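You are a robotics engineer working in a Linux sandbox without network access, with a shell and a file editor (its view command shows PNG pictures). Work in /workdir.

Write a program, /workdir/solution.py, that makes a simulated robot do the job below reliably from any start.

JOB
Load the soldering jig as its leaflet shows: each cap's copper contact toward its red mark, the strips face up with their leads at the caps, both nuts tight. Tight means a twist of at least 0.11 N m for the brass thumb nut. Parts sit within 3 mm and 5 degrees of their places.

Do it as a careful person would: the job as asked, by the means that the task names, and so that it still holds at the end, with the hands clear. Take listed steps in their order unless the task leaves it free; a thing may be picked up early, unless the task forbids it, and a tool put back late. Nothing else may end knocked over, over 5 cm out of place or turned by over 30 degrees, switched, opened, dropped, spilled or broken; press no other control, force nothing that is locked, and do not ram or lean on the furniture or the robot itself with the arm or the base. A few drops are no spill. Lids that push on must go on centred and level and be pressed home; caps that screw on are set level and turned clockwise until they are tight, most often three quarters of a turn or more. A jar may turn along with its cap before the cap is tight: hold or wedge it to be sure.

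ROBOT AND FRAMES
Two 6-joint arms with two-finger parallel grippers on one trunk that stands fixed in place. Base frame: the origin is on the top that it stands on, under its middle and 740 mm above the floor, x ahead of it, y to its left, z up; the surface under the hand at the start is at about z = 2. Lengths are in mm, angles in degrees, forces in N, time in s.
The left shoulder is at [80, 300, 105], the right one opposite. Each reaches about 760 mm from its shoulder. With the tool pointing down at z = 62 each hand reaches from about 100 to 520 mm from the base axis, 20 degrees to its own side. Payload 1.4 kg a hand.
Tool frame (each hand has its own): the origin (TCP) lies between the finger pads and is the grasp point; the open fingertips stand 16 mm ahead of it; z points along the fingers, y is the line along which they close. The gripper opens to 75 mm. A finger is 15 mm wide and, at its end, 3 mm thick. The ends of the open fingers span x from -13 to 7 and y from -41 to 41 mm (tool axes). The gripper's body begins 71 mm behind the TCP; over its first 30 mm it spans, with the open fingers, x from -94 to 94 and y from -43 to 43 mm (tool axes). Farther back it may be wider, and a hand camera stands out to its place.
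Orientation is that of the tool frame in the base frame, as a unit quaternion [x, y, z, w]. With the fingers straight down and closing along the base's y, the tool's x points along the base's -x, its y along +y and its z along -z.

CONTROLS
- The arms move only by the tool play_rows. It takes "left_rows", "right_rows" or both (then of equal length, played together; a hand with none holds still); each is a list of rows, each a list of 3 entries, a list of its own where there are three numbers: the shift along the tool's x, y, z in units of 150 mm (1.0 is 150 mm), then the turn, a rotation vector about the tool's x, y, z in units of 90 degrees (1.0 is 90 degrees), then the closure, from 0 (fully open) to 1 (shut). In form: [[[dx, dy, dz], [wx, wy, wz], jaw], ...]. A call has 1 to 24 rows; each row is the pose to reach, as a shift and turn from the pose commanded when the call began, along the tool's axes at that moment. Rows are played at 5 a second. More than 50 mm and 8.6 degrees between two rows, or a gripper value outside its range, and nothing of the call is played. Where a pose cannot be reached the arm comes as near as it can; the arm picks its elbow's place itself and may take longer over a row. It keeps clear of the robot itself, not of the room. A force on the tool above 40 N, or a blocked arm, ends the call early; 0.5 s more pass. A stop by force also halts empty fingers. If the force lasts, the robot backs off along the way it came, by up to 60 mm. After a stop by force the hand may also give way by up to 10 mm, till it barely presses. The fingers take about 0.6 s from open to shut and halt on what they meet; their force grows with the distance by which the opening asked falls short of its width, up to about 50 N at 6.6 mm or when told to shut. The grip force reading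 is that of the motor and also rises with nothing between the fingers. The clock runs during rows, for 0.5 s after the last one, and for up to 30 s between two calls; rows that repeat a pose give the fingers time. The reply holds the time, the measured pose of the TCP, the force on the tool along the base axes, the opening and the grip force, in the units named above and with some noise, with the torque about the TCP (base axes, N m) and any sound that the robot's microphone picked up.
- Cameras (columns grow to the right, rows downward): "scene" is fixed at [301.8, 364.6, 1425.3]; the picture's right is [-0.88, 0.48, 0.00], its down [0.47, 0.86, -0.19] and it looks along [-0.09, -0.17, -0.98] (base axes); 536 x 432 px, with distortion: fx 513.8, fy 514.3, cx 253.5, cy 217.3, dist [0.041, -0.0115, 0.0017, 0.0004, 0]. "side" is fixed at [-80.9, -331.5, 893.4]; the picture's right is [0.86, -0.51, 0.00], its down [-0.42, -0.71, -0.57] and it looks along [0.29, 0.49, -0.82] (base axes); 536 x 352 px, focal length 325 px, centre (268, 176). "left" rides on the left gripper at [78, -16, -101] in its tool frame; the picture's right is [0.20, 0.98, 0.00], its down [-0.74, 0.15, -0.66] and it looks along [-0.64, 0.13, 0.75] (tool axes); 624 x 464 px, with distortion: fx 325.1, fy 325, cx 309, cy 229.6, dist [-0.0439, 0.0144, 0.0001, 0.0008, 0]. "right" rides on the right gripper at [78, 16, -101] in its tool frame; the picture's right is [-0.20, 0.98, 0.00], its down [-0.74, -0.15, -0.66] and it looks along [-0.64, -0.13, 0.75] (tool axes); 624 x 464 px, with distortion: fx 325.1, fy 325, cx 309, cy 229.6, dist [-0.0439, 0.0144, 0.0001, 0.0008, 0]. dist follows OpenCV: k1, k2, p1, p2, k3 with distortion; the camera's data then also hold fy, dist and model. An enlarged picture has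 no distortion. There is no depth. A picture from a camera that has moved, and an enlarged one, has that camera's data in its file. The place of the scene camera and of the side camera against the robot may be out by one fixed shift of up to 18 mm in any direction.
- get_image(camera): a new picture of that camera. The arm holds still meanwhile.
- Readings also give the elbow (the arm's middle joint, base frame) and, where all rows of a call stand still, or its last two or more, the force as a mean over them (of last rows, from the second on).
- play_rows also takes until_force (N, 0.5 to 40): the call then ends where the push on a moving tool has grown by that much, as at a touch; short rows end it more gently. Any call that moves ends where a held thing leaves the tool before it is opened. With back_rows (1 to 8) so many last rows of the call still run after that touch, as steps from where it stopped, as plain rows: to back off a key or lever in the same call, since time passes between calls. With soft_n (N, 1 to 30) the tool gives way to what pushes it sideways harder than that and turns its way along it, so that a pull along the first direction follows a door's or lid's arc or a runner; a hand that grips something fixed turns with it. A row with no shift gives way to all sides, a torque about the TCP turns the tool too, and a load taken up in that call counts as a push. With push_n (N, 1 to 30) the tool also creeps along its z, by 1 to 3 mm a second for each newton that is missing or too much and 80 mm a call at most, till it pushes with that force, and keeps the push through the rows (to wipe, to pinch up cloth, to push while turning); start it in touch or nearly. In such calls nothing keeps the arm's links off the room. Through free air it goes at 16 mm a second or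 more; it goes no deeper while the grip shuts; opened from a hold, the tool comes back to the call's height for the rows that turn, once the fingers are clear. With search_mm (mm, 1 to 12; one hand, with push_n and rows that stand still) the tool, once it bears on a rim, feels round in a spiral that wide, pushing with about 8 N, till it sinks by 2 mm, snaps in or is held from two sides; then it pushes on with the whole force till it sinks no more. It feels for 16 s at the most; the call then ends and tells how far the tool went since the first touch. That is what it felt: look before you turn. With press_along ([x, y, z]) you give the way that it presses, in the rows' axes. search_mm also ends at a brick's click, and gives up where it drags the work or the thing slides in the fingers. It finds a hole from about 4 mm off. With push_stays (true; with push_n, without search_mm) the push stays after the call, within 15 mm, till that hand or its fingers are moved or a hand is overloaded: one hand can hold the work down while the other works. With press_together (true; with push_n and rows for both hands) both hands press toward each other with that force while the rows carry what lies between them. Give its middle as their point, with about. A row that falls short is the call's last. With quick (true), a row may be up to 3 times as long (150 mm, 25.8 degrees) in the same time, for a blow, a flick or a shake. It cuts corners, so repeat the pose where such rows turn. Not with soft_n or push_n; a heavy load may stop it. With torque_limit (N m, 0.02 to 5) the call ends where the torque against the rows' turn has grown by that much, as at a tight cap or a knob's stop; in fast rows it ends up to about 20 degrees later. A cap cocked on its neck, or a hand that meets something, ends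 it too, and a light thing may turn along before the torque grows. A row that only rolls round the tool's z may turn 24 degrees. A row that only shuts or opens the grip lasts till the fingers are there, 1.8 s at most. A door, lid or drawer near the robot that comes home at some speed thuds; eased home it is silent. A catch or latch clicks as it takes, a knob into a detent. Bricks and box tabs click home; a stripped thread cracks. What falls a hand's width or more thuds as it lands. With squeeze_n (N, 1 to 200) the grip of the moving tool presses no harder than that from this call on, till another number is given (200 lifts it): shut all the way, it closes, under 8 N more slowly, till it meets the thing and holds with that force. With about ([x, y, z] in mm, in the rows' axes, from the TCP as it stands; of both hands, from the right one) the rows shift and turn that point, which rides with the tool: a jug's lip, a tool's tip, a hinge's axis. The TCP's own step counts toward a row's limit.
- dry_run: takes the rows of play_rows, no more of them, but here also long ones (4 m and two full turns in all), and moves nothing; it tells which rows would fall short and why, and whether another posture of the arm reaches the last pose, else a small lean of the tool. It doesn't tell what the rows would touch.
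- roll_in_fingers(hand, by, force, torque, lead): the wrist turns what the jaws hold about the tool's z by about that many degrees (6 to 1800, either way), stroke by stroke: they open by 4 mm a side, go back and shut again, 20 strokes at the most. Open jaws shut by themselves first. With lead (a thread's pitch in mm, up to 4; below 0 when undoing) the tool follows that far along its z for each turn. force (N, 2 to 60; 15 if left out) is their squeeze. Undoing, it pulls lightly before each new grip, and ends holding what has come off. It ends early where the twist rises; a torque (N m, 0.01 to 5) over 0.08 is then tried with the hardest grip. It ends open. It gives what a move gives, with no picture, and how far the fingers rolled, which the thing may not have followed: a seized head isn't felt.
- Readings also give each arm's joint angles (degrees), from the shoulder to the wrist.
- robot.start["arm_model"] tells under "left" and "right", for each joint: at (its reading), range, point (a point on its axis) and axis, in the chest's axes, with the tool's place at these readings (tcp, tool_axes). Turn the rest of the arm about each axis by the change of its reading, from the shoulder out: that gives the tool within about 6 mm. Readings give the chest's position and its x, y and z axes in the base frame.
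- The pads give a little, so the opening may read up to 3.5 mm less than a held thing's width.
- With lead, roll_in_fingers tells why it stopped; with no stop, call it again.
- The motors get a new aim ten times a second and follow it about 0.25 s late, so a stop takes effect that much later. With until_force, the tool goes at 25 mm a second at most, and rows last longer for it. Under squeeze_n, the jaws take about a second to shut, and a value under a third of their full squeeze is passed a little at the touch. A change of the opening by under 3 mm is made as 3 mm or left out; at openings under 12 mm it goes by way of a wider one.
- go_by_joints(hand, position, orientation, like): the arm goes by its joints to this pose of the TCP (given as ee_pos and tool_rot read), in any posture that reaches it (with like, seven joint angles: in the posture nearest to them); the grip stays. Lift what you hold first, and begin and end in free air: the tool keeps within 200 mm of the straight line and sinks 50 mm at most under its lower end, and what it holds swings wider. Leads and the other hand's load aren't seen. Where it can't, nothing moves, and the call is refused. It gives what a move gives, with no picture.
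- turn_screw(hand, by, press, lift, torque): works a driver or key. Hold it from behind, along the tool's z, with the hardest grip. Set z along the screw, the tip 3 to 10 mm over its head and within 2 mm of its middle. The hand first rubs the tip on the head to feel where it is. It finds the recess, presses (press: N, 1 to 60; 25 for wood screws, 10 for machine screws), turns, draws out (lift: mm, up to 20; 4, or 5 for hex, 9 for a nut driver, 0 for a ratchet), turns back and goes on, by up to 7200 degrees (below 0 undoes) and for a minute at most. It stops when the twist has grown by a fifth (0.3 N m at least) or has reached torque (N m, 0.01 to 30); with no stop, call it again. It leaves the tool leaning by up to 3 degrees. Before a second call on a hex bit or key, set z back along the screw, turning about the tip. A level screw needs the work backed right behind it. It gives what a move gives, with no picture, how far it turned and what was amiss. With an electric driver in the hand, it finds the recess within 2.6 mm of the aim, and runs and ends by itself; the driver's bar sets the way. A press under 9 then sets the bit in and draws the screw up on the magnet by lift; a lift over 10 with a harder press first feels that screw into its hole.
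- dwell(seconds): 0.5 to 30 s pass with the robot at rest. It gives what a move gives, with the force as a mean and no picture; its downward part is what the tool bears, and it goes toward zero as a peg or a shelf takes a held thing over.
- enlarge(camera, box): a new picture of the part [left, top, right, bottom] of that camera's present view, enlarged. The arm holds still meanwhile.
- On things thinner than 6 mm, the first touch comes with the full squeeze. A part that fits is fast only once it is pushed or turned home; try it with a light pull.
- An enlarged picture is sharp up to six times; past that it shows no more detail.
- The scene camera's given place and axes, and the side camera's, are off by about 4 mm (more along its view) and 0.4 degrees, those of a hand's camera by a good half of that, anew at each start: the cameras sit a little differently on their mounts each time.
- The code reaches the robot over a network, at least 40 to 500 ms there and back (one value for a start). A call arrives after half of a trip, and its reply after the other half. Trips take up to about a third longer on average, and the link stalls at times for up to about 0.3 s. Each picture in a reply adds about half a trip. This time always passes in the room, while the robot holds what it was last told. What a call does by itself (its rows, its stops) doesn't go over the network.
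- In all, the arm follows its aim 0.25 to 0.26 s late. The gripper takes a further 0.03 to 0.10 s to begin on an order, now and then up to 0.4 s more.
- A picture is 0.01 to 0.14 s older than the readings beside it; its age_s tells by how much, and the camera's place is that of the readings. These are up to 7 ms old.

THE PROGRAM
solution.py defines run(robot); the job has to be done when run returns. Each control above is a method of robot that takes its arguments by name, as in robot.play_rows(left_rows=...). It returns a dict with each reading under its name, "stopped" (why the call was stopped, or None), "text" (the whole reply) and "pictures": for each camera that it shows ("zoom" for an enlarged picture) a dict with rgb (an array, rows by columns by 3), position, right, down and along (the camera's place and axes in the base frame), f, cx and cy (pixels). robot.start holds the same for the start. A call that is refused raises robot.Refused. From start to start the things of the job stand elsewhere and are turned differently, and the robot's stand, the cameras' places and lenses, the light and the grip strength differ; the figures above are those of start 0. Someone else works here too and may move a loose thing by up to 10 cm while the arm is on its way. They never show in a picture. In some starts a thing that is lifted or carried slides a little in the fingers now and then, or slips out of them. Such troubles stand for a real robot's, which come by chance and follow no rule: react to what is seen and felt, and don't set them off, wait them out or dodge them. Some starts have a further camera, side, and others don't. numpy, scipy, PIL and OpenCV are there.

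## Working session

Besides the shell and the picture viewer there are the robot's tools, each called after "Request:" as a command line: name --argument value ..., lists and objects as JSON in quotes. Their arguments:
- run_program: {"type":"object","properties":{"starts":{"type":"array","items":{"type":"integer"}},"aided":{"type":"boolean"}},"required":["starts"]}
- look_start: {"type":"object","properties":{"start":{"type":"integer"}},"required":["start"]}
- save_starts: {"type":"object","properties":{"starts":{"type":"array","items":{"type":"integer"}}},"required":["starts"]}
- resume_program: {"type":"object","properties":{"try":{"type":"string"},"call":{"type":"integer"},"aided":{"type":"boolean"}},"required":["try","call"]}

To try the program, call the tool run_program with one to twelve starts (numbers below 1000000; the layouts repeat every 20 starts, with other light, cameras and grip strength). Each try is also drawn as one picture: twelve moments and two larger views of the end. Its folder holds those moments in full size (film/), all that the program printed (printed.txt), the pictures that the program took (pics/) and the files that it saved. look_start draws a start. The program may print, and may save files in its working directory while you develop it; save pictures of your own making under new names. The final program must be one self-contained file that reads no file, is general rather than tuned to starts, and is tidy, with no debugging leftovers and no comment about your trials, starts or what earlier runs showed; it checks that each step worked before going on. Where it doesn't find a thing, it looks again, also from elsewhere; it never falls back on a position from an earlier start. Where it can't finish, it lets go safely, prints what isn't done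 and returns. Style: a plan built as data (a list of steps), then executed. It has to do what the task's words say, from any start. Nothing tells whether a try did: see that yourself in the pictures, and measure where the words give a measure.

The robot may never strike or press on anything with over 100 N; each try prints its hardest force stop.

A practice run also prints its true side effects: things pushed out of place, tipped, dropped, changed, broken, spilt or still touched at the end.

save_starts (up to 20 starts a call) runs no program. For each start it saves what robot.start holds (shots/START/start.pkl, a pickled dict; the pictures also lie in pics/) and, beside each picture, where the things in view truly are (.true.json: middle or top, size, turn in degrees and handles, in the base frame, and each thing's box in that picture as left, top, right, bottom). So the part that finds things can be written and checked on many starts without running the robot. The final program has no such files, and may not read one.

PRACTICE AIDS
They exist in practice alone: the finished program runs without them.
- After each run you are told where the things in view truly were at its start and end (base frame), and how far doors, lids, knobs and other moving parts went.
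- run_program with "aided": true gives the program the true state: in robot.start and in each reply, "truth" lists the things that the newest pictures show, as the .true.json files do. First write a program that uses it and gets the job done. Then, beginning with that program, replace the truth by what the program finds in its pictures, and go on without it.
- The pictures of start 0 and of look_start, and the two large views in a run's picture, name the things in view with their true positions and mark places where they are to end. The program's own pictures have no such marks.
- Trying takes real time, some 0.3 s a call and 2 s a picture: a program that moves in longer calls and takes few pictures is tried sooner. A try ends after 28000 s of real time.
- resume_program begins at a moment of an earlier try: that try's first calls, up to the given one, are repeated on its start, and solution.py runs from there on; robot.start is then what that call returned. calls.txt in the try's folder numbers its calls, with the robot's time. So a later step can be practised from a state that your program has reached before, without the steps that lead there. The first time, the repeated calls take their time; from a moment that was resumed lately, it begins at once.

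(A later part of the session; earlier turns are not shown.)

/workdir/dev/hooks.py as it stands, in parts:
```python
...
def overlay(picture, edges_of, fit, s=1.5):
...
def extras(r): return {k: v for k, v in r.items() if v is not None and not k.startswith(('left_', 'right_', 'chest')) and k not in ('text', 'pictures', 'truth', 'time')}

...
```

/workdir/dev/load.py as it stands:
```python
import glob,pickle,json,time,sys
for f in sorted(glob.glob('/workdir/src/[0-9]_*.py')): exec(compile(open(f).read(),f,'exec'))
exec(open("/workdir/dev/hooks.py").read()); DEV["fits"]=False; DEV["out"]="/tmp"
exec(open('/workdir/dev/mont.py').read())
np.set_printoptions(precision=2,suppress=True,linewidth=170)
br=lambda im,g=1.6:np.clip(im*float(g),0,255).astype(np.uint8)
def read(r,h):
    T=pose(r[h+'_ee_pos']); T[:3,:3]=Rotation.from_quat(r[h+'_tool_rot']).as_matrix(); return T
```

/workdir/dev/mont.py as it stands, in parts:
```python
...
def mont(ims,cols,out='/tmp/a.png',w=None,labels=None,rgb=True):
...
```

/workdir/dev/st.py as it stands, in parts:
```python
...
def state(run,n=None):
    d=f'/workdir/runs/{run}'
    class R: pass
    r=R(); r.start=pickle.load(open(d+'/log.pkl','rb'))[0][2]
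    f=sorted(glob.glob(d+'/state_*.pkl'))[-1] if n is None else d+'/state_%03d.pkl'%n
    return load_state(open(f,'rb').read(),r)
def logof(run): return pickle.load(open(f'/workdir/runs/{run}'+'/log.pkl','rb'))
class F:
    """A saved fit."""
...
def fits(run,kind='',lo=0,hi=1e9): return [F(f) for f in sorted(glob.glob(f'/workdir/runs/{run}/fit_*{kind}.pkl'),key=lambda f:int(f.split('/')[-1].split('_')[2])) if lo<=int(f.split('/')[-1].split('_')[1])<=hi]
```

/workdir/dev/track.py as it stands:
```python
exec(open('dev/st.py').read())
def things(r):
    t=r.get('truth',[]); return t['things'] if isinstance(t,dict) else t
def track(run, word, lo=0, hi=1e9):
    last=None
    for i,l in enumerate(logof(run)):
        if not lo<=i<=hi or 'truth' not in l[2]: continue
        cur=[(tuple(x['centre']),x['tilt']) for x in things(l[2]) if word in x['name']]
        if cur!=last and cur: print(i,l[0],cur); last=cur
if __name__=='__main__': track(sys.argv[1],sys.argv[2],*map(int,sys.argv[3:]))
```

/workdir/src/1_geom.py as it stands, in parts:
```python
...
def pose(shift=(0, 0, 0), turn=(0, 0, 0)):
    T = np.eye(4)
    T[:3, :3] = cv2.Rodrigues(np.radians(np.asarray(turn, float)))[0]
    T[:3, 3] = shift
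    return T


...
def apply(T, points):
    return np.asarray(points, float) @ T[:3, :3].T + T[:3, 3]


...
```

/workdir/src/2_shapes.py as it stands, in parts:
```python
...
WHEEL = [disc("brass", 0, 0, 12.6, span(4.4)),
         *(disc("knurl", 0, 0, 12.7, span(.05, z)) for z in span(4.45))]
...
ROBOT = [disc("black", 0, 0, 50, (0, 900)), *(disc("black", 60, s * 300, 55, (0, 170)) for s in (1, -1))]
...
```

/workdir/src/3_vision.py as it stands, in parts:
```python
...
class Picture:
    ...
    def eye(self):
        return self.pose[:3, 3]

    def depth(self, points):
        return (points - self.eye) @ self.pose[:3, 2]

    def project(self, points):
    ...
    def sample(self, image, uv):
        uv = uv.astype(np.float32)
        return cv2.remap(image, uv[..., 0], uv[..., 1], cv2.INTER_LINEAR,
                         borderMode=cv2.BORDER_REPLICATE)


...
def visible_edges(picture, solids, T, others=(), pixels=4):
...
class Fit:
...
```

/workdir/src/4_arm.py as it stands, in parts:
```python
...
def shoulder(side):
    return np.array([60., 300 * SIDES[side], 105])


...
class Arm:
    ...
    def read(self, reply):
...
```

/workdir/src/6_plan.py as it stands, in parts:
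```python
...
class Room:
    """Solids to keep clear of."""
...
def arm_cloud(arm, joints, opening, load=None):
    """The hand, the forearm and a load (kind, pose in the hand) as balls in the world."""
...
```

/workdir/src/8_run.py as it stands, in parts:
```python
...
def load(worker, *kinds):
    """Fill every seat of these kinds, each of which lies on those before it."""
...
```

```bash
cd /workdir; grep -v -E "inspected|route|learnt|settle|down |stroke|STOPPED.*torque|jig seen" runs/033_start29/notes.txt | cut -c1-210 | awk 'NR<75 || NR>125' | head -150
```

```text
[705 1226] # put the nuts on the studs
[721 1241]   spotted nut on its rim 0.65 44 [ 157.56 -214.05    2.06] 1.31 [([412.0, -74.0, 15.0], 87.0, 90, [-3.0, 33.0])]
[721 1245] move nut on its rim None left 8.96 [ 157.56 -214.05    2.06] to [  32.27 -195.      8.71] 25.4 [-0.6  0. ]
[726 1257]     looked nut on its rim [ 1.55  0.49 -0.5 ] [-0.   -0.02 -5.31] 0.66 39
[729 1261]     looked nut on its rim [-0.5   0.47  1.46] [-0.   -0.04 -1.07] 0.7 106
[732 1266]     at grasp [ 0.34 -0.13 -0.82] [0.02 0.03 0.18] [0.13 0.   1.45]
[733 1269]     gripped 24.6 22.4 [1.73 0.74 1.12] [-0.01  0.03  0.07]
[748 1311] == checkpoint 748 nut
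[766 1333]   spotted nut 0.82 47 [  21.53 -195.79    1.92] 0.82 [([278.0, -56.0, 9.0], -46.0, 180, [2.0, 15.0])]
[766 1334] move nut 1 right 0.48 [  21.53 -195.79    1.92] to [  54.  -135.    46.2] 25.4 [0. 0.]
[771 1342]     looked nut [-2.76 -0.81 -0.38] [-0.    0.06 -1.01] 0.83 39
[774 1345]     looked nut [-0.06 -0.47 -0.09] [0.04 0.01 2.1 ] 0.82 79
[777 1350]     at grasp [-0.41  0.29  0.64] [-0.13  0.02  0.1 ] [-0.34 -0.06  1.25]
[778 1353]     gripped 24.6 22.5 [-0.1   0.08  1.48] [0.01 0.23 0.15]
[783 1365]     held [-1.84  0.06  0.1 ] [ 0.04 -0.18  0.  ] 0.48 31
[789 1384]     blocked [-0.15  0.75 11.4 ] [2.27 1.54 7.  ] [([311.0, 5.0, 65.0], -106.0, 180, [58.0, 71.0])]
[795 1399]     held [-0.45  0.06  1.95] [ 0.08  3.66 -0.01] 0.78 53
[803 1422]     blocked [-0.14  0.88  9.16] [2.65 1.93 8.43] [([310.0, 4.0, 65.0], -106.0, 177, [57.0, 72.0])]
[809 1436]     held [-0.28 -0.16  0.36] [-0.11  1.87  0.05] 0.92 65
[817 1459]     blocked [-0.69 -0.97  8.97] [2.2  2.33 6.25] [([309.0, 4.0, 65.0], -106.0, 176, [57.0, 72.0])]
[823 1473]     held [-0.25 -0.13  0.44] [ 0.02 -0.4   0.04] 0.95 69
[833 1495]     held [-0.1  -0.05  0.29] [-0.   -0.24  0.01] 0.82 61
[833 1495]     engaged [ 0.45 -0.12  4.42] [-0.02 -0.24 -0.11] [ 0.48 -0.05  0.72] [([308.0, 5.0, 61.0], -106.0, 176, [53.0, 69.0])]
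[842 1518]     landed None [-0.52 -0.55  0.96] [([309.0, 5.0, 50.0], -106.0, 175, [42.0, 58.0])]
[842 1518] TROUBLE nut the nut finds no thread, so it is upside down
[860 1565] == checkpoint 860 nut
[876 1580]   spotted upturned nut 0.91 52 [  21.72 -196.14    1.97] 64.04 [([277.0, -56.0, 9.0], -45.0, 180, [2.0, 15.0])]
[876 1585] move upturned nut None left 9.39 [  21.72 -196.14    1.97] to [ 20.75 190.72  14.24] 25.4 [-0.6  0. ]
[881 1598]     looked upturned nut [-0.22  0.83  0.59] [ 0.05 -0.16 -5.98] 0.78 40
[884 1601]     looked upturned nut [-1.6  -0.67  0.73] [ 0.01 -0.28  0.01] 0.8 99
[887 1606]     at grasp [ 1.23 -0.48 -0.28] [-0.    0.36  0.21] [0.02 0.27 1.45]
[888 1608]     gripped 24.6 20.9 [ 0.68 -1.05  0.54] [ 0.01 -0.17 -0.  ]
[900 1637] == checkpoint 900 nut
[917 1656]   spotted nut on its rim 0.37 25 [ 19.69 183.39   1.88] 113.91 []
[918 1658]   spotted nut 0.87 48 [ 19.97 176.98   1.97] 2.34 []
[918 1658] move nut 1 left 0.46 [ 19.97 176.98   1.97] to [  54.  -135.    46.2] 25.4 [0. 0.]
[922 1663]     looked nut [-0.47 -2.13 -0.98] [-0.02  0.12 -5.51] 0.83 38
[925 1667]     looked nut [ 1.65 -0.11 -0.24] [-0.03  0.04  4.16] 0.82 85
[928 1672]     at grasp [ 0.83  0.5  -0.3 ] [-0.03 -0.16  0.39] [-0.06 -0.15  1.23]
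[929 1674]     gripped 24.6 23.0 [0.93 0.67 0.45] [-0.2  -0.01  0.14]
[931 1681]    STOPPED left stopped in row 9 (left hand): the held thing left the tool; the commanded pose is now the measured one []
[931 1681] TROUBLE nut the left arm stopped: stopped in row 9 (left hand): the held thing left the tool; the commanded pose is now the measured one
[935 1688] == checkpoint 935 nut
[951 1705]   spotted nut 0.87 47 [ -6.7  243.62   1.96] 2.66 [([250.0, 385.0, 9.0], 62.0, 180, [2.0, 15.0])]
[951 1705] move nut 1 left 0.46 [ -6.7  243.62   1.96] to [  54.  -135.    46.2] 25.4 [0. 0.]
[956 1714]     looked nut [-3.36  2.15 -0.22] [ 0.01  0.08 -9.63] 0.85 39
[959 1717]     looked nut [-1.31 -0.27 -0.4 ] [-0.02  0.05  8.02] 0.79 82
[962 1722]     at grasp [ 0.34 -0.13  0.34] [ 0.21 -0.12 -0.1 ] [ 0.17 -0.53  1.31]
[963 1725]     gripped 24.6 22.1 [0.53 0.03 0.81] [ 0.12 -0.04 -0.1 ]
[968 1741]     held [-1.67 -0.12  1.76] [0.02 1.38 0.01] 0.65 35
[973 1755]     blocked [0.09 0.2  9.69] [ 0.81 -2.19  7.65] [([311.0, 4.0, 65.0], -22.0, 179, [58.0, 71.0])]
[980 1774]     held [-0.26 -0.05  0.49] [0.09 0.34 0.01] 0.74 42
[990 1797]     held [ 0.27  0.09 -0.25] [ 0.07  0.64 -0.03] 0.68 39
[990 1797]     engaged [-0.86  0.55  3.69] [-0.07  0.36 -0.04] [-0.11 -0.53  1.14] [([310.0, 5.0, 59.0], -22.0, 178, [52.0, 67.0])]
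[999 1819]     landed None [-0.5   0.42  1.48] [([309.0, 5.0, 48.0], -22.0, 178, [41.0, 55.0])]
[999 1819] TROUBLE nut the nut finds no thread, so it is upside down
[1013 1854] == checkpoint 1013 nut
[1029 1869]   spotted upturned nut 0.93 50 [ -5.4  242.52   1.92] -77.41 [([250.0, 383.0, 9.0], 58.0, 180, [2.0, 15.0])]
[1029 1874] move upturned nut None left 11.43 [ -5.4  242.52   1.92] to [  24.35 -195.     14.24] 25.4 [-0.6  0. ]
[1032 1886]    STOPPED left None ['left hand out of reach, approached as far as the arm can']
[1032 1886] TROUBLE upturned nut the left arm stopped: out of reach
[1036 1892] == checkpoint 1036 nut
[1052 1907]   spotted upturned nut 0.93 51 [ -5.47 242.4    1.93] 2.58 [([250.0, 383.0, 9.0], 58.0, 180, [2.0, 15.0])]
[1052 1912] move upturned nut None left 14.64 [ -5.47 242.4    1.93] to [  24.35 -195.     14.24] 25.4 [-0.67  0.  ]
[1057 1933]    STOPPED left None ['left hand out of reach, approached as far as the arm can']
[1057 1933] TROUBLE upturned nut the left arm stopped: out of reach
[1063 1946] == checkpoint 1063 nut
[1079 1961]   spotted upturned nut 0.93 51 [ -5.47 242.37   1.95] 2.56 [([250.0, 383.0, 9.0], 58.0, 180, [2.0, 15.0])]
[1079 1967] move upturned nut None left 17.41 [ -5.47 242.37   1.95] to [  24.35 -195.     14.24] 25.4 [-0.6  0. ]
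[1082 1981]    STOPPED left None ['left hand out of reach, approached as far as the arm can']
[1082 1981] TROUBLE upturned nut the left arm stopped: out of reach
[1086 1987] == checkpoint 1086 nut
[1102 2004]   spotted upturned nut 0.91 50 [ -5.47 242.4    1.92] 2.14 [([250.0, 383.0, 9.0], 58.0, 180, [2.0, 15.0])]
[1102 2013] move upturned nut None left 20.64 [ -5.47 242.4    1.92] to [  24.35 -195.     14.24] 25.4 [-0.67  0.  ]
[1381 2573]     looked nut on its rim [-1.17  0.56 -0.25] [ 0.    0.02 -4.65] 0.53 31
[1384 2576]     looked nut on its rim [-0.04  0.41  0.19] [-0.   -0.04 -3.08] 0.47 69
[1384 2576] TROUBLE nut on its rim the nut on its rim is not where it was
[1388 2582] == checkpoint 1388 nut
[1404 2594]   spotted nut on its rim 0.76 51 [ 19.83 191.49   1.93] -60.78 [([276.0, 330.0, 15.0], 29.0, 90, [-3.0, 33.0])]
[1404 2599] move nut on its rim None left 12.76 [ 19.83 191.49   1.93] to [  32.27 -195.      8.71] 25.4 [-0.67  0.  ]
[1409 2608]     looked nut on its rim [-1.59  0.87 -0.43] [ 0.    0.02 -4.61] 0.42 25
[1409 2608] TROUBLE nut on its rim the nut on its rim is not where it was
[1413 2614] == checkpoint 1413 nut
[1429 2627]   spotted nut on its rim 0.7 47 [ 19.4  191.24   1.95] -60.3 [([276.0, 330.0, 15.0], 29.0, 90, [-3.0, 33.0])]
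[1429 2634] move nut on its rim None left 16.1 [ 19.4  191.24   1.95] to [  32.27 -195.      8.71] 25.4 [-0.6  0. ]
[1434 2645]     looked nut on its rim [-2.29  1.03  0.09] [ 0.    0.05 -3.73] 0.5 30
[1437 2648]     looked nut on its rim [1.36 1.17 0.58] [ 0.   -0.1   2.53] 0.62 89
[1440 2653]     at grasp [ 0.58  0.99 -0.51] [ 0.09  0.16 -0.14] [-0.07 -0.62  1.57]
[1441 2655]     gripped 25.0 21.7 [ 0.6   0.89 -0.33] [ 0.24  0.03 -0.29]
[1456 2689] == checkpoint 1456 nut
[1474 2709]   spotted nut 0.93 53 [  20.8  -197.19    1.99] 2.09 [([277.0, -57.0, 9.0], -32.0, 0, [2.0, 15.0])]
[1474 2710] move nut 1 left 0.41 [  20.8  -197.19    1.99] to [  54.  -135.    46.2] 25.4 [0. 0.]
[1479 2719]     looked nut [-0.35  0.35 -0.21] [-0.02 -0.02 -9.23] 0.96 44
[1482 2722]     looked nut [-0.86  0.36 -0.65] [-0.02  0.05 -3.23] 0.85 84
[1486 2728]     at grasp [-1.66  0.33  1.19] [ 0.   -0.1   0.23] [-0.78  2.71  0.74]
[1487 2730]     gripped 25.0 21.9 [-0.74  0.81  0.89] [-0.   -0.1   0.01]
[1492 2739]     held [-2.92  0.06  0.01] [0.1  2.11 0.  ] 0.85 47
[1502 2759]     held [-0.24 -0.1   0.12] [-0.12 -0.11  0.03] 0.69 41
[1502 2759]     engaged [-0.09  0.68  3.36] [ 0.27 -0.24 -0.25] [ 0.51 -0.26  1.04] [([310.0, 5.0, 57.0], -32.0, 2, [50.0, 64.0])]
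[1506 2766]     landed [ 1.72 -1.41 -0.03] [ 0.13 -1.71  6.12] [([309.0, 5.0, 53.0], -32.0, 0, [46.0, 59.0])]
[1508 2769] == checkpoint 1508 nut
[1526 2789] == checkpoint 1526 put the nuts on the studs
[1683 3361] # tighten the right nut
[1697 3398] == checkpoint 1697 tighten the right nut
[1697 3398] # try the left nut again
[1711 3434] == checkpoint 1711 try the left nut again
[1711 3434] # draw the hands back and check the loaded jig
[1726 3451] == checkpoint 1726 draw the hands back and check the loaded jig
[1726 3451] ALL DONE
```

```bash
cd /workdir; python3 dev/track.py 033_start29 nut 20 50 | cut -c1-160; echo; python3 dev/track.py 033_start29 nut 178 215 | cut -c1-160;  awk -F'[][ ]+' '$2>=888 && $2<=900' runs/033_start29/notes.txt | cut -c1-200; awk -F'[][ ]+' '$2>=1232 && $2<=1384' runs/033_start29/notes.txt | grep -v -E "inspected|route|learnt" | cut -c1-200;  python3 dev/track.py 033_start29 nut 620 680 | cut -c1-160
```

```text
20 play_rows [((309.0, 275.0, 53.0), 0), ((412.0, -74.0, 15.0), 90)]
29 play_rows [((309.0, 275.0, 53.0), 0), ((412.0, -72.0, 15.0), 90)]
30 play_rows [((309.0, 275.0, 53.0), 0), ((410.0, -71.0, 25.0), 90)]
31 play_rows [((309.0, 275.0, 53.0), 0), ((292.0, -50.0, 71.0), 160)]
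32 play_rows [((309.0, 275.0, 53.0), 0), ((277.0, -52.0, 28.0), 165)]
33 play_rows [((309.0, 275.0, 53.0), 0), ((278.0, -56.0, 22.0), 165)]
34 play_rows [((309.0, 275.0, 53.0), 0), ((278.0, -55.0, 18.0), 165)]
35 play_rows [((309.0, 275.0, 53.0), 0), ((278.0, -55.0, 17.0), 165)]
37 play_rows [((309.0, 275.0, 53.0), 0), ((278.0, -55.0, 16.0), 165)]
38 play_rows [((309.0, 275.0, 53.0), 0), ((278.0, -55.0, 14.0), 165)]
39 play_rows [((309.0, 275.0, 53.0), 0), ((279.0, -56.0, 14.0), 165)]
41 play_rows [((309.0, 275.0, 53.0), 0), ((280.0, -56.0, 14.0), 166)]
43 play_rows [((309.0, 275.0, 53.0), 0), ((278.0, -56.0, 9.0), 180)]

178 play_rows [((309.0, 275.0, 53.0), 0), ((277.0, -56.0, 9.0), 180)]
185 play_rows [((309.0, 275.0, 53.0), 0), ((276.0, -55.0, 21.0), 180)]
186 play_rows [((309.0, 275.0, 53.0), 0), ((297.0, 326.0, 122.0), 115)]
187 play_rows [((309.0, 275.0, 53.0), 0), ((274.0, 334.0, 30.0), 106)]
188 play_rows [((309.0, 275.0, 53.0), 0), ((275.0, 334.0, 21.0), 106)]
189 play_rows [((309.0, 275.0, 53.0), 0), ((275.0, 334.0, 20.0), 105)]
190 play_rows [((309.0, 275.0, 53.0), 0), ((275.0, 335.0, 18.0), 105)]
191 play_rows [((309.0, 275.0, 53.0), 0), ((276.0, 335.0, 17.0), 105)]
192 play_rows [((309.0, 275.0, 53.0), 0), ((275.0, 335.0, 16.0), 105)]
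193 play_rows [((309.0, 275.0, 53.0), 0), ((275.0, 334.0, 16.0), 107)]
194 play_rows [((309.0, 275.0, 53.0), 0), ((275.0, 332.0, 16.0), 112)]
[888 1608]     gripped 24.6 20.9 [ 0.68 -1.05  0.54] [ 0.01 -0.17 -0.  ]
[889 1610]     route 27.84 3
[892 1624]       settle [-0.65  0.71 -1.25] [-0.29 -0.29  0.04]
[893 1625]       down 1.5 -0.86 [-0.6  -0.74  0.75]
[894 1627]       down 3.0 -1.07 [-0.05 -0.38  0.88]
[895 1629]       down 4.5 -0.57 [-0.5  -0.51  0.81]
[896 1631]       down 6.0 -0.37 [-0.22  0.74  2.68]
[897 1633]       down 7.5 0.92 [-0.61  1.61  3.86]
[898 1635]       down 9.0 2.19 [-0.07  3.98  4.52]
[900 1637] == checkpoint 900 nut
[900 1637]     route 17.31 3
[1232 2295]    STOPPED left None ['left hand out of reach, approached as far as the arm can']
[1232 2295] TROUBLE upturned nut the left arm stopped: out of reach
[1236 2302] == checkpoint 1236 nut
[1252 2317]   spotted upturned nut 0.93 51 [ -5.49 242.39   1.93] 2.24 [([250.0, 383.0, 9.0], 58.0, 180, [2.0, 15.0])]
[1252 2330] move upturned nut None left 38.22 [ -5.49 242.39   1.93] to [180. 360.   2.] 25.4 [0. 0.]
[1257 2345]     looked upturned nut [-0.87  1.19  0.66] [ 0.02 -0.04 -5.98] 0.93 43
[1260 2348]     looked upturned nut [-0.86 -0.   -0.03] [ 0.   -0.01  0.  ] 0.9 94
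[1262 2351]       settle [-0.56 -0.41 -0.34] [ 0.21 -0.04 -0.08]
[1263 2353]     at grasp [-0.55  0.1   0.52] [ 0.21 -0.05 -0.08] [-0.23  0.41  1.45]
[1264 2356]     gripped 24.6 23.0 [-0.2   0.51  1.16] [ 0.05 -0.05 -0.08]
[1267 2366]       settle [-0.99 -0.07 -0.98] [ 0.17 -0.18 -0.03]
[1268 2368]       down 1.5 -0.83 [-3.4  -1.36 -0.47]
[1269 2370]       down 3.0 0.13 [0.11 0.06 0.83]
[1270 2372]       down 4.5 -0.42 [ 0.06 -0.07  1.  ]
[1271 2374]       down 6.0 -0.17 [-0.16  0.11  1.06]
[1272 2376]       down 7.5 0.43 [2.12 0.57 4.97]
[1273 2378]       down 9.0 1.72 [ 0.3  -0.49  5.3 ]
[1274 2380]       down 10.5 2.6 [2.12 0.03 9.94]
[1276 2384] == checkpoint 1276 nut
[1294 2402]   spotted upturned nut 0.92 46 [181.56 358.88   2.02] -79.83 [([436.0, 498.0, 9.0], 55.0, 180, [2.0, 15.0])]
[1294 2406] move upturned nut None left 9.34 [181.56 358.88   2.02] to [  24.35 -195.     14.24] 25.4 [-0.6  0. ]
[1298 2415]     looked upturned nut [-0.94  0.35  0.65] [ 0.04 -0.21 -6.03] 0.84 43
[1301 2419]     looked upturned nut [-1.53  1.47  0.67] [ 0.14 -0.17  0.06] 0.84 100
[1303 2422]       settle [0.94 1.1  1.96] [ 0.01 -0.24  0.15]
[1304 2424]       settle [-0.98 -0.29 -0.92] [0.03 0.25 0.05]
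[1305 2425]     at grasp [ 1.84 -1.09  0.25] [0.15 0.51 0.16] [-1.22 -0.06  3.84]
[1306 2427]     gripped 25.0 22.4 [ 0.07 -0.09  1.24] [ 0.02 -0.24  0.15]
[1310 2444]       settle [-0.21 -0.54 -1.34] [-0.03 -0.28  0.2 ]
[1311 2446]       down 1.5 -1.63 [0.13 0.84 1.25]
[1312 2448]       down 3.0 -0.93 [-0.23 -0.51  2.33]
[1313 2450]       down 4.5 0.38 [-0.58  0.52  2.49]
[1314 2452]       down 6.0 1.7 [-1.02  0.92  3.49]
[1315 2454]       down 7.5 2.9 [-1.68  0.91  5.15]
[1316 2456]       down 9.0 4.22 [-2.98  1.23  6.02]
[1318 2458] == checkpoint 1318 nut
[1336 2479]   spotted nut on its rim 0.56 39 [  19.05 -194.72    2.01] -177.62 [([273.0, -55.0, 15.0], -91.0, 90, [-3.0, 33.0])]
[1336 2491] move nut on its rim None left 14.1 [  19.05 -194.72    2.01] to [ 20. 195.   2.] 25.4 [0. 0.]
[1341 2507]     looked nut on its rim [-0.36 -0.18 -0.06] [-0.   -0.05 -2.96] 0.67 36
[1344 2510]     looked nut on its rim [ 0.03 -0.03  0.05] [ 0.   -0.21  0.47] 0.77 114
[1346 2513]       settle [-0.1   0.19  0.23] [-0.04  0.12  0.24]
[1347 2515]     at grasp [ 0.28 -1.24 -0.48] [ 0.19 -0.1   0.13] [-0.07  0.33  1.2 ]
[1348 2517]     gripped 25.0 21.8 [ 0.06 -1.03  0.01] [ 0.19 -0.1   0.13]
[1351 2530]       settle [-0.87  0.01 -0.83] [-0.12 -0.1   0.26]
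[1352 2532]       down 1.5 -0.57 [-0.16 -0.08  0.69]
[1353 2533]       down 3.0 -0.55 [-0.04  0.28  0.92]
[1354 2535]       down 4.5 -0.91 [-0.19  0.23  1.03]
[1355 2537]       down 6.0 -0.45 [-0.12 -0.02  0.9 ]
[1356 2539]       down 7.5 0.76 [-0.75  0.27  5.8 ]
[1358 2542] == checkpoint 1358 nut
[1376 2560]   spotted nut on its rim 0.61 40 [ 19.86 191.79   1.95] -60.13 [([276.0, 330.0, 15.0], 29.0, 90, [-3.0, 33.0])]
[1376 2564] move nut on its rim None left 10.1 [ 19.86 191.79   1.95] to [  32.27 -195.      8.71] 25.4 [-0.6  0. ]
[1381 2573]     looked nut on its rim [-1.17  0.56 -0.25] [ 0.    0.02 -4.65] 0.53 31
[1384 2576]     looked nut on its rim [-0.04  0.41  0.19] [-0.   -0.04 -3.08] 0.47 69
[1384 2576] TROUBLE nut on its rim the nut on its rim is not where it was
620 enlarge [((309.0, 275.0, 53.0), 0), ((273.0, -55.0, 15.0), 90)]
645 play_rows [((309.0, 275.0, 53.0), 0), ((272.0, -54.0, 28.0), 90)]
646 play_rows [((309.0, 275.0, 53.0), 0), ((276.0, 331.0, 30.0), 90)]
647 play_rows [((309.0, 275.0, 53.0), 0), ((276.0, 331.0, 21.0), 90)]
648 play_rows [((309.0, 275.0, 53.0), 0), ((276.0, 332.0, 20.0), 90)]
649 play_rows [((309.0, 275.0, 53.0), 0), ((276.0, 331.0, 18.0), 90)]
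650 play_rows [((309.0, 275.0, 53.0), 0), ((277.0, 331.0, 16.0), 90)]
651 play_rows [((309.0, 275.0, 53.0), 0), ((276.0, 331.0, 15.0), 90)]
653 play_rows [((309.0, 275.0, 53.0), 0), ((273.0, 329.0, 15.0), 90)]
654 play_rows [((309.0, 275.0, 53.0), 0), ((276.0, 330.0, 15.0), 90)]
```

```bash
cd /workdir; cat > /tmp/w/a.py <<'E'
exec(open('dev/st.py').read())
L=logof('033_start29')
for i,(n,k,r) in enumerate(L):
    if any('out of reach' in x for x in r):
        print(i,n,len(k.get('left_rows',[])),{a:b for a,b in extras(r).items()}); print(r['text'][:900]); print(L[i-1][2]['left_joint angles'],r['left_joint angles']); break
T=pickle.load(open('runs/033_start29/trace.pkl','rb'))
for t in T:
    if t['n'] in (1031,1032,1056,1057,1082,1107): print(t['n'],t['aim'],t['q'])
E
OPENBLAS_NUM_THREADS=1 python3 /tmp/w/a.py
```

```text
328 play_rows 21 {'left hand out of reach, approached as far as the arm can': "row 19 (row 19: the arm would meet the robot's body; short by 34.0 mm and 0.0 degrees)", "left joints allow a turn about the tool's z of": [100.0, 0.0]}
time: 1923.0
left_ee_pos: [251.8, 375.7, 77.1]
left_tool_rot: [-0.052, 0.955, -0.023, 0.291]
left_contact_force: [0.6, 0.1, 2.5]
left_wrist_torque: [-0.04, 0.05, 0.04]
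left_gripper_width: 74.5
left_finger_force: 0.1
left_joint angles: [-31.5, -34.4, 0.0, 142.5, 42.4, 72.4, -20.5]
left_elbow: [-49.9, 233.0, 322.9]
left hand out of reach, approached as far as the arm can: row 19 (row 19: the arm would meet the robot's body; short by 34.0 mm and 0.0 degrees)
right_ee_pos: [-13.9, -515.6, 148.3]
right_tool_rot: [0.799, 0.601, -0.029, 0.018]
right_contact_force: [-0.4, 0.6, -0.4]
right_wrist_torque: [-0.02, -0.01, -0.01]
right_gripper_width: 47.6
right_finger_force: 0.1
right_joint angles: [-108.3, -3.4, 0.0, 102.0, 77.5, 90.3, -2.2]
right_elbow: [59.1, -304.0, 368.8]
left joints allow a turn about the tool's z of: [100.0, 0.0]
chest position: [0.1, -0.0, 105.2]
chest axes: [[1.0, 0.0, 0.0], 
[-103.0, -7.5, 0.0, 106.9, 84.5, 90.1, 6.1] [-31.5, -34.4, 0.0, 142.5, 42.4, 72.4, -20.5]
1032 [ 31.52 -34.66 150.09  34.43 -18.16  20.91] [ 31.51 -34.43 142.49  42.47 -17.66  20.6 ]
1056 [-15.19 -26.8  120.65  69.8  -12.47  48.18] [-15.29 -26.61 120.37  70.67 -11.91  49.23]
1057 [ 34.23 -39.49 154.13  31.13 -21.73  21.1 ] [ 34.18 -39.06 141.15  44.83 -21.01  21.44]
1082 [ 31.5  -34.69 150.09  34.46 -18.16  20.92] [ 30.91 -34.81 141.62  43.75 -17.53  20.04]
1107 [ 34.45 -39.31 154.04  31.25 -22.14  21.68] [ 33.83 -38.9  141.21  44.85 -21.19  21.57]
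```

```bash
cd /workdir; cat > /tmp/w/a.py <<'E'
exec(open('dev/st.py').read())
ims=[]
for f in fits('033_start29','WHEEL'):
    p=f.pics[0]; X=f.pose[:3,3]; k=p.focal[0]/p.depth(X); sc=400/(50*k)
    im=overlay(p,lambda p,T:visible_edges(p,WHEEL,T,f.args['others']),Fit(f.pose),sc); u,v=p.project(X)*sc
    ims.append(cv2.getRectSubPix(im,(400,400),(float(u),float(v)))); print(f.n,round(f.share,2),end='; ')
mont(ims,5,w=380)
import collections
base=Room([(ROBOT[1:],np.eye(4))])
for run in sorted(glob.glob('runs/032_*'))+['runs/033_start29']:
    run=run[5:]; T=pickle.load(open(f'runs/{run}/trace.pkl','rb')); w=state(run); A={a.side:a for a in w.arms}; g=[]
    for t in T:
        c=arm_cloud(A[t['side']],t['aim'],40); c=c[c[:,2]<170]
        if len(c): g.append((round(float((norm(c[:,:2]-shoulder(t['side'])[:2],axis=1)-c[:,3]).min())),t['n'],round(float(abs(t['aim']-t['q']).max()),1)))
    print(run,sorted(g)[:(14 if '033' in run else 3)])
E
OPENBLAS_NUM_THREADS=1 python3 /tmp/w/a.py
```

```text
721 0.65; 726 0.66; 729 0.7; 917 0.37; 1336 0.56; 1341 0.67; 1344 0.77; 1376 0.61; 1381 0.53; 1384 0.47; 1404 0.76; 1409 0.42; 1429 0.7; 1434 0.5; 1437 0.62; 032_start23 [(115, 213, 0.2), (120, 214, 0.7), (121, 452, 0.3)]
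032_start24 [(58, 210, 0.3), (69, 211, 1.2), (70, 431, 0.1)]
032_start26 [(100, 282, 0.6), (101, 281, 0.7), (101, 284, 0.3)]
032_start29 [(111, 184, 0.2), (116, 236, 0.5), (117, 185, 0.8)]
032_start31 [(66, 178, 1.2), (66, 180, 0.9), (66, 183, 1.0)]
032_start32 [(105, 472, 0.4), (107, 463, 0.8), (107, 465, 0.5)]
032_start33 [(63, 285, 0.4), (64, 274, 0.4), (64, 277, 0.2)]
032_start34 [(90, 123, 1.0), (90, 125, 0.7), (90, 128, 0.6)]
032_start35 [(127, 202, 0.2), (128, 199, 0.7), (128, 203, 0.6)]
032_start36 [(90, 403, 0.5), (91, 394, 0.6), (92, 396, 0.7)]
032_start38 [(120, 131, 0.4), (121, 124, 0.7), (121, 127, 0.6)]
032_start39 [(117, 130, 0.2), (117, 133, 0.5), (118, 124, 0.4)]
033_start29 [(60, 1057, 13.7), (60, 1157, 13.4), (61, 1107, 13.6), (61, 1207, 14.1), (62, 1058, 0.7), (62, 1108, 0.6), (62, 1109, 1.9), (62, 1208, 0.4), (62, 1209, 1.7), (63, 1059, 1.6), (63, 1082, 9.3), (63, 1159, 1.6), (64, 1032, 8.0), (64, 1083, 0.5)]
```

View /tmp/a.png

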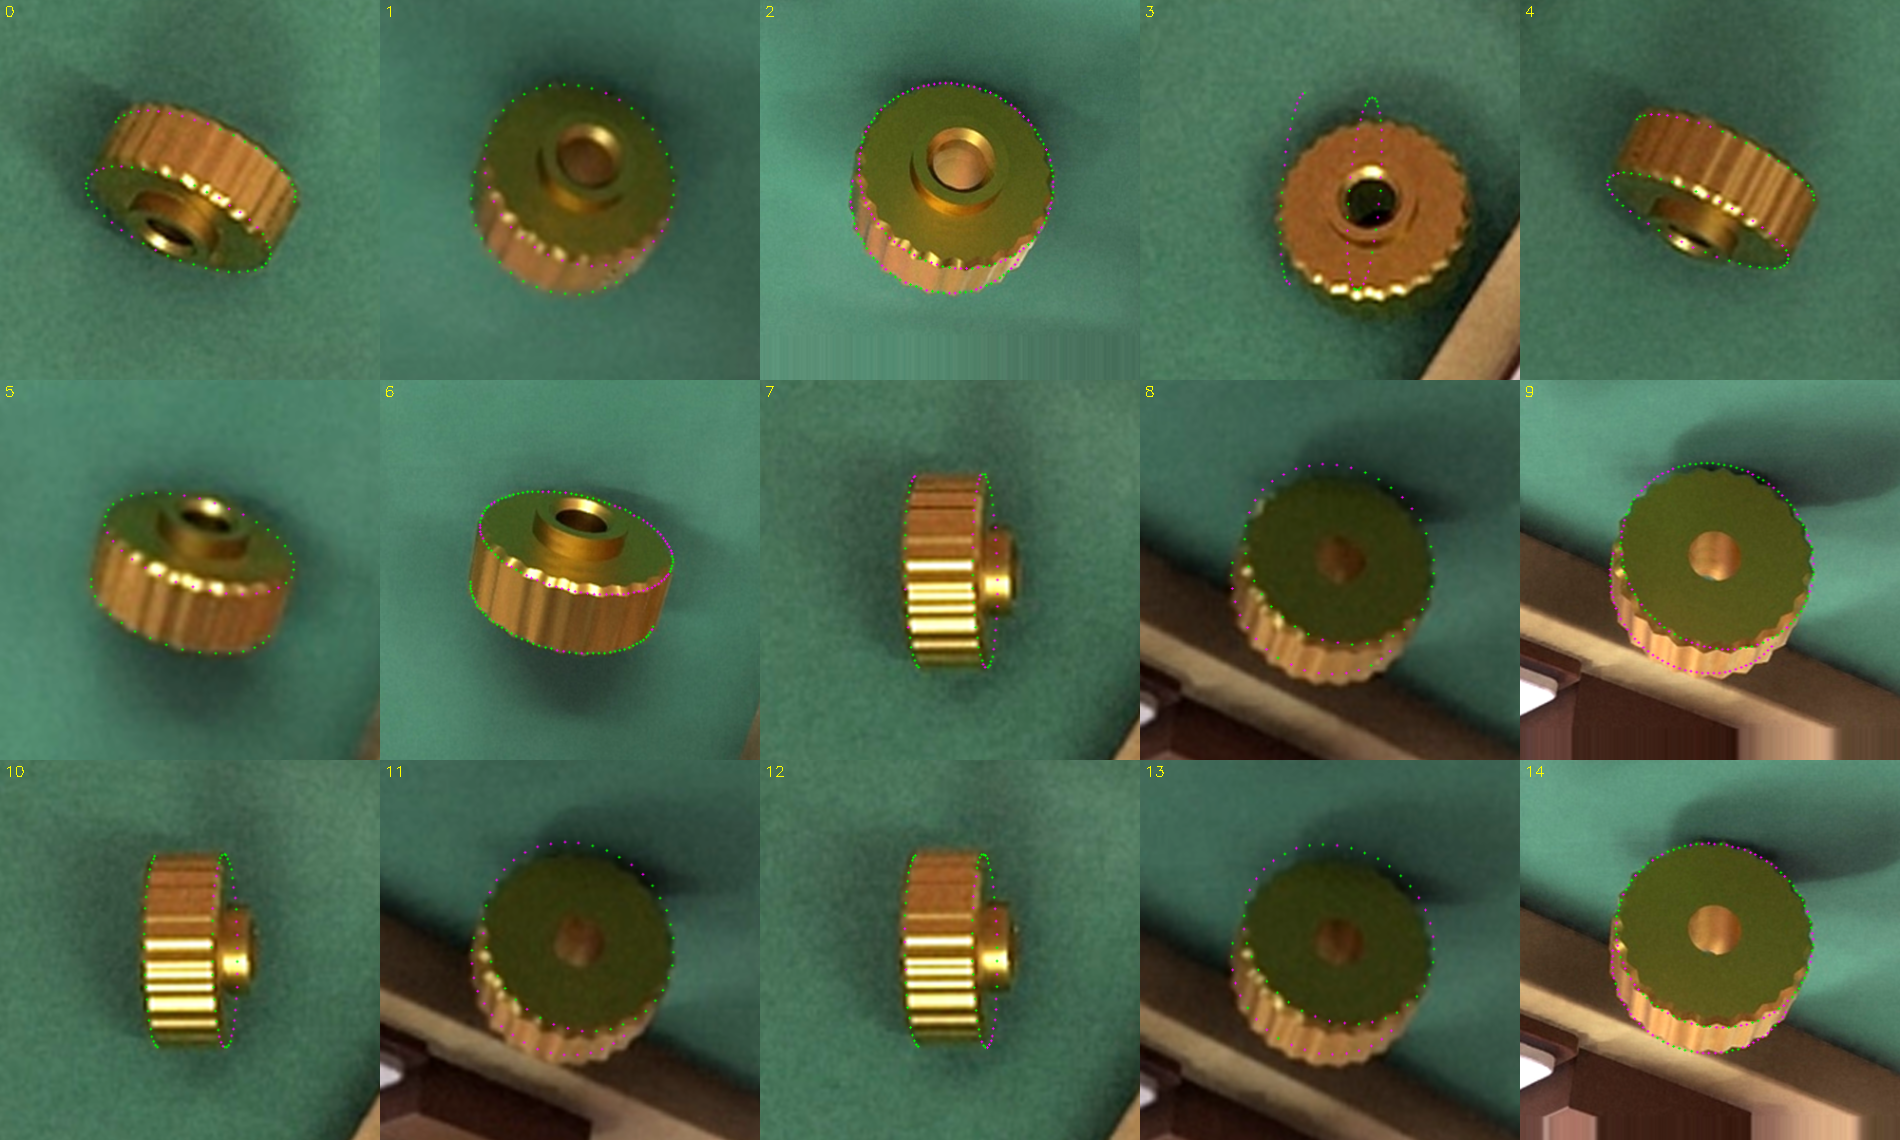

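```bash
cd /workdir; cat > /tmp/w/a.py <<'E'
exec(open('dev/st.py').read())
def feat(p,T,z):
    a=np.linspace(0,2*np.pi,24,endpoint=False); ring=np.c_[np.cos(a),np.sin(a)]
    out=[]
    for rs in ((4.6,5.3,6.,6.7),(8.5,9.5)):
        P=np.vstack([np.c_[r*ring,np.full(24,z)] for r in rs])
        v=p.sample(p.log,p.project(apply(T,P))[None])[0]
        out.append(v[:,0])
    return np.ptp(np.percentile(out[0],(5,95))),np.ptp(np.percentile(out[1],(5,95)))
rows=[]
runs=[r[5:] for r in sorted(glob.glob('runs/028_*')+glob.glob('runs/032_*'))]+['033_start29']
for run in runs:
    files=sorted(glob.glob(f'runs/{run}/fit_*_NUT.pkl'))
    files=[f for f in files if 'HELD' not in f]
    seen=set()
    for f in files:
        f=F(f)
        if f.share<.55 or f.pose[2,3]>30: continue
        p=f.pics[0]; cam='scene' if p.eye[2]>800 else 'hand%d'%(p.focal[0]>400)
        key=(cam,*np.round(f.pose[:2,3]/3))
        if key in seen: continue
        seen.add(key)
        rows.append((cam,*feat(p,f.pose,13),run,f.n,f.name))
for cam in ('scene','hand0','hand1'):
    r=sorted([x for x in rows if x[0]==cam],key=lambda x:-x[1]); print(cam,len(r))
    for x in r[:14]: print('  ',round(x[1],2),round(x[2],2),*x[3:])
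E
OPENBLAS_NUM_THREADS=1 python3 /tmp/w/a.py
```

```text
scene 57
   0.46 0.05 033_start29 918 NUT
   0.41 0.05 033_start29 766 NUT
   0.37 0.05 032_start23 664 NUT
   0.32 0.13 033_start29 1294 UPTURNED_NUT
   0.24 0.05 033_start29 1052 UPTURNED_NUT
   0.21 0.06 033_start29 1029 UPTURNED_NUT
   0.06 0.03 028_start16 32 NUT
   0.06 0.03 028_start3 31 NUT
   0.06 0.04 028_start8 32 NUT
   0.05 0.04 032_start26 32 NUT
   0.05 0.03 028_start10 32 NUT
   0.05 0.03 032_start26 31 NUT
   0.05 0.05 028_start0 31 NUT
   0.05 0.03 032_start29 31 NUT
hand0 86
   0.92 1.0 028_start7 666 NUT
   0.88 1.09 028_start0 683 NUT
   0.86 1.0 028_start3 572 NUT
   0.67 0.18 033_start29 922 NUT
   0.64 0.78 032_start24 591 NUT
   0.64 0.29 032_start23 669 NUT
   0.63 0.66 032_start32 792 NUT
   0.61 0.82 028_start19 555 NUT
   0.59 1.01 028_start10 545 NUT
   0.58 0.34 033_start29 956 NUT
   0.56 0.69 028_start19 616 NUT
   0.55 0.88 033_start29 1298 UPTURNED_NUT
   0.55 0.34 033_start29 1257 UPTURNED_NUT
   0.55 0.77 033_start29 881 UPTURNED_NUT
hand1 87
   1.21 0.27 033_start29 925 NUT
   1.17 1.39 028_start19 619 NUT
   1.08 0.83 033_start29 884 UPTURNED_NUT
   1.07 1.2 028_start19 558 NUT
   1.01 0.94 033_start29 1301 UPTURNED_NUT
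   0.86 0.89 032_start24 594 NUT
   0.82 0.33 032_start23 672 NUT
   0.74 0.79 032_start39 732 NUT
   0.71 0.75 032_start32 795 NUT
   0.7 0.94 028_start0 650 NUT
   0.69 0.8 028_start10 548 NUT
   0.66 0.4 033_start29 959 NUT
   0.61 0.68 028_start10 586 NUT
   0.61 0.67 028_start8 553 NUT
```

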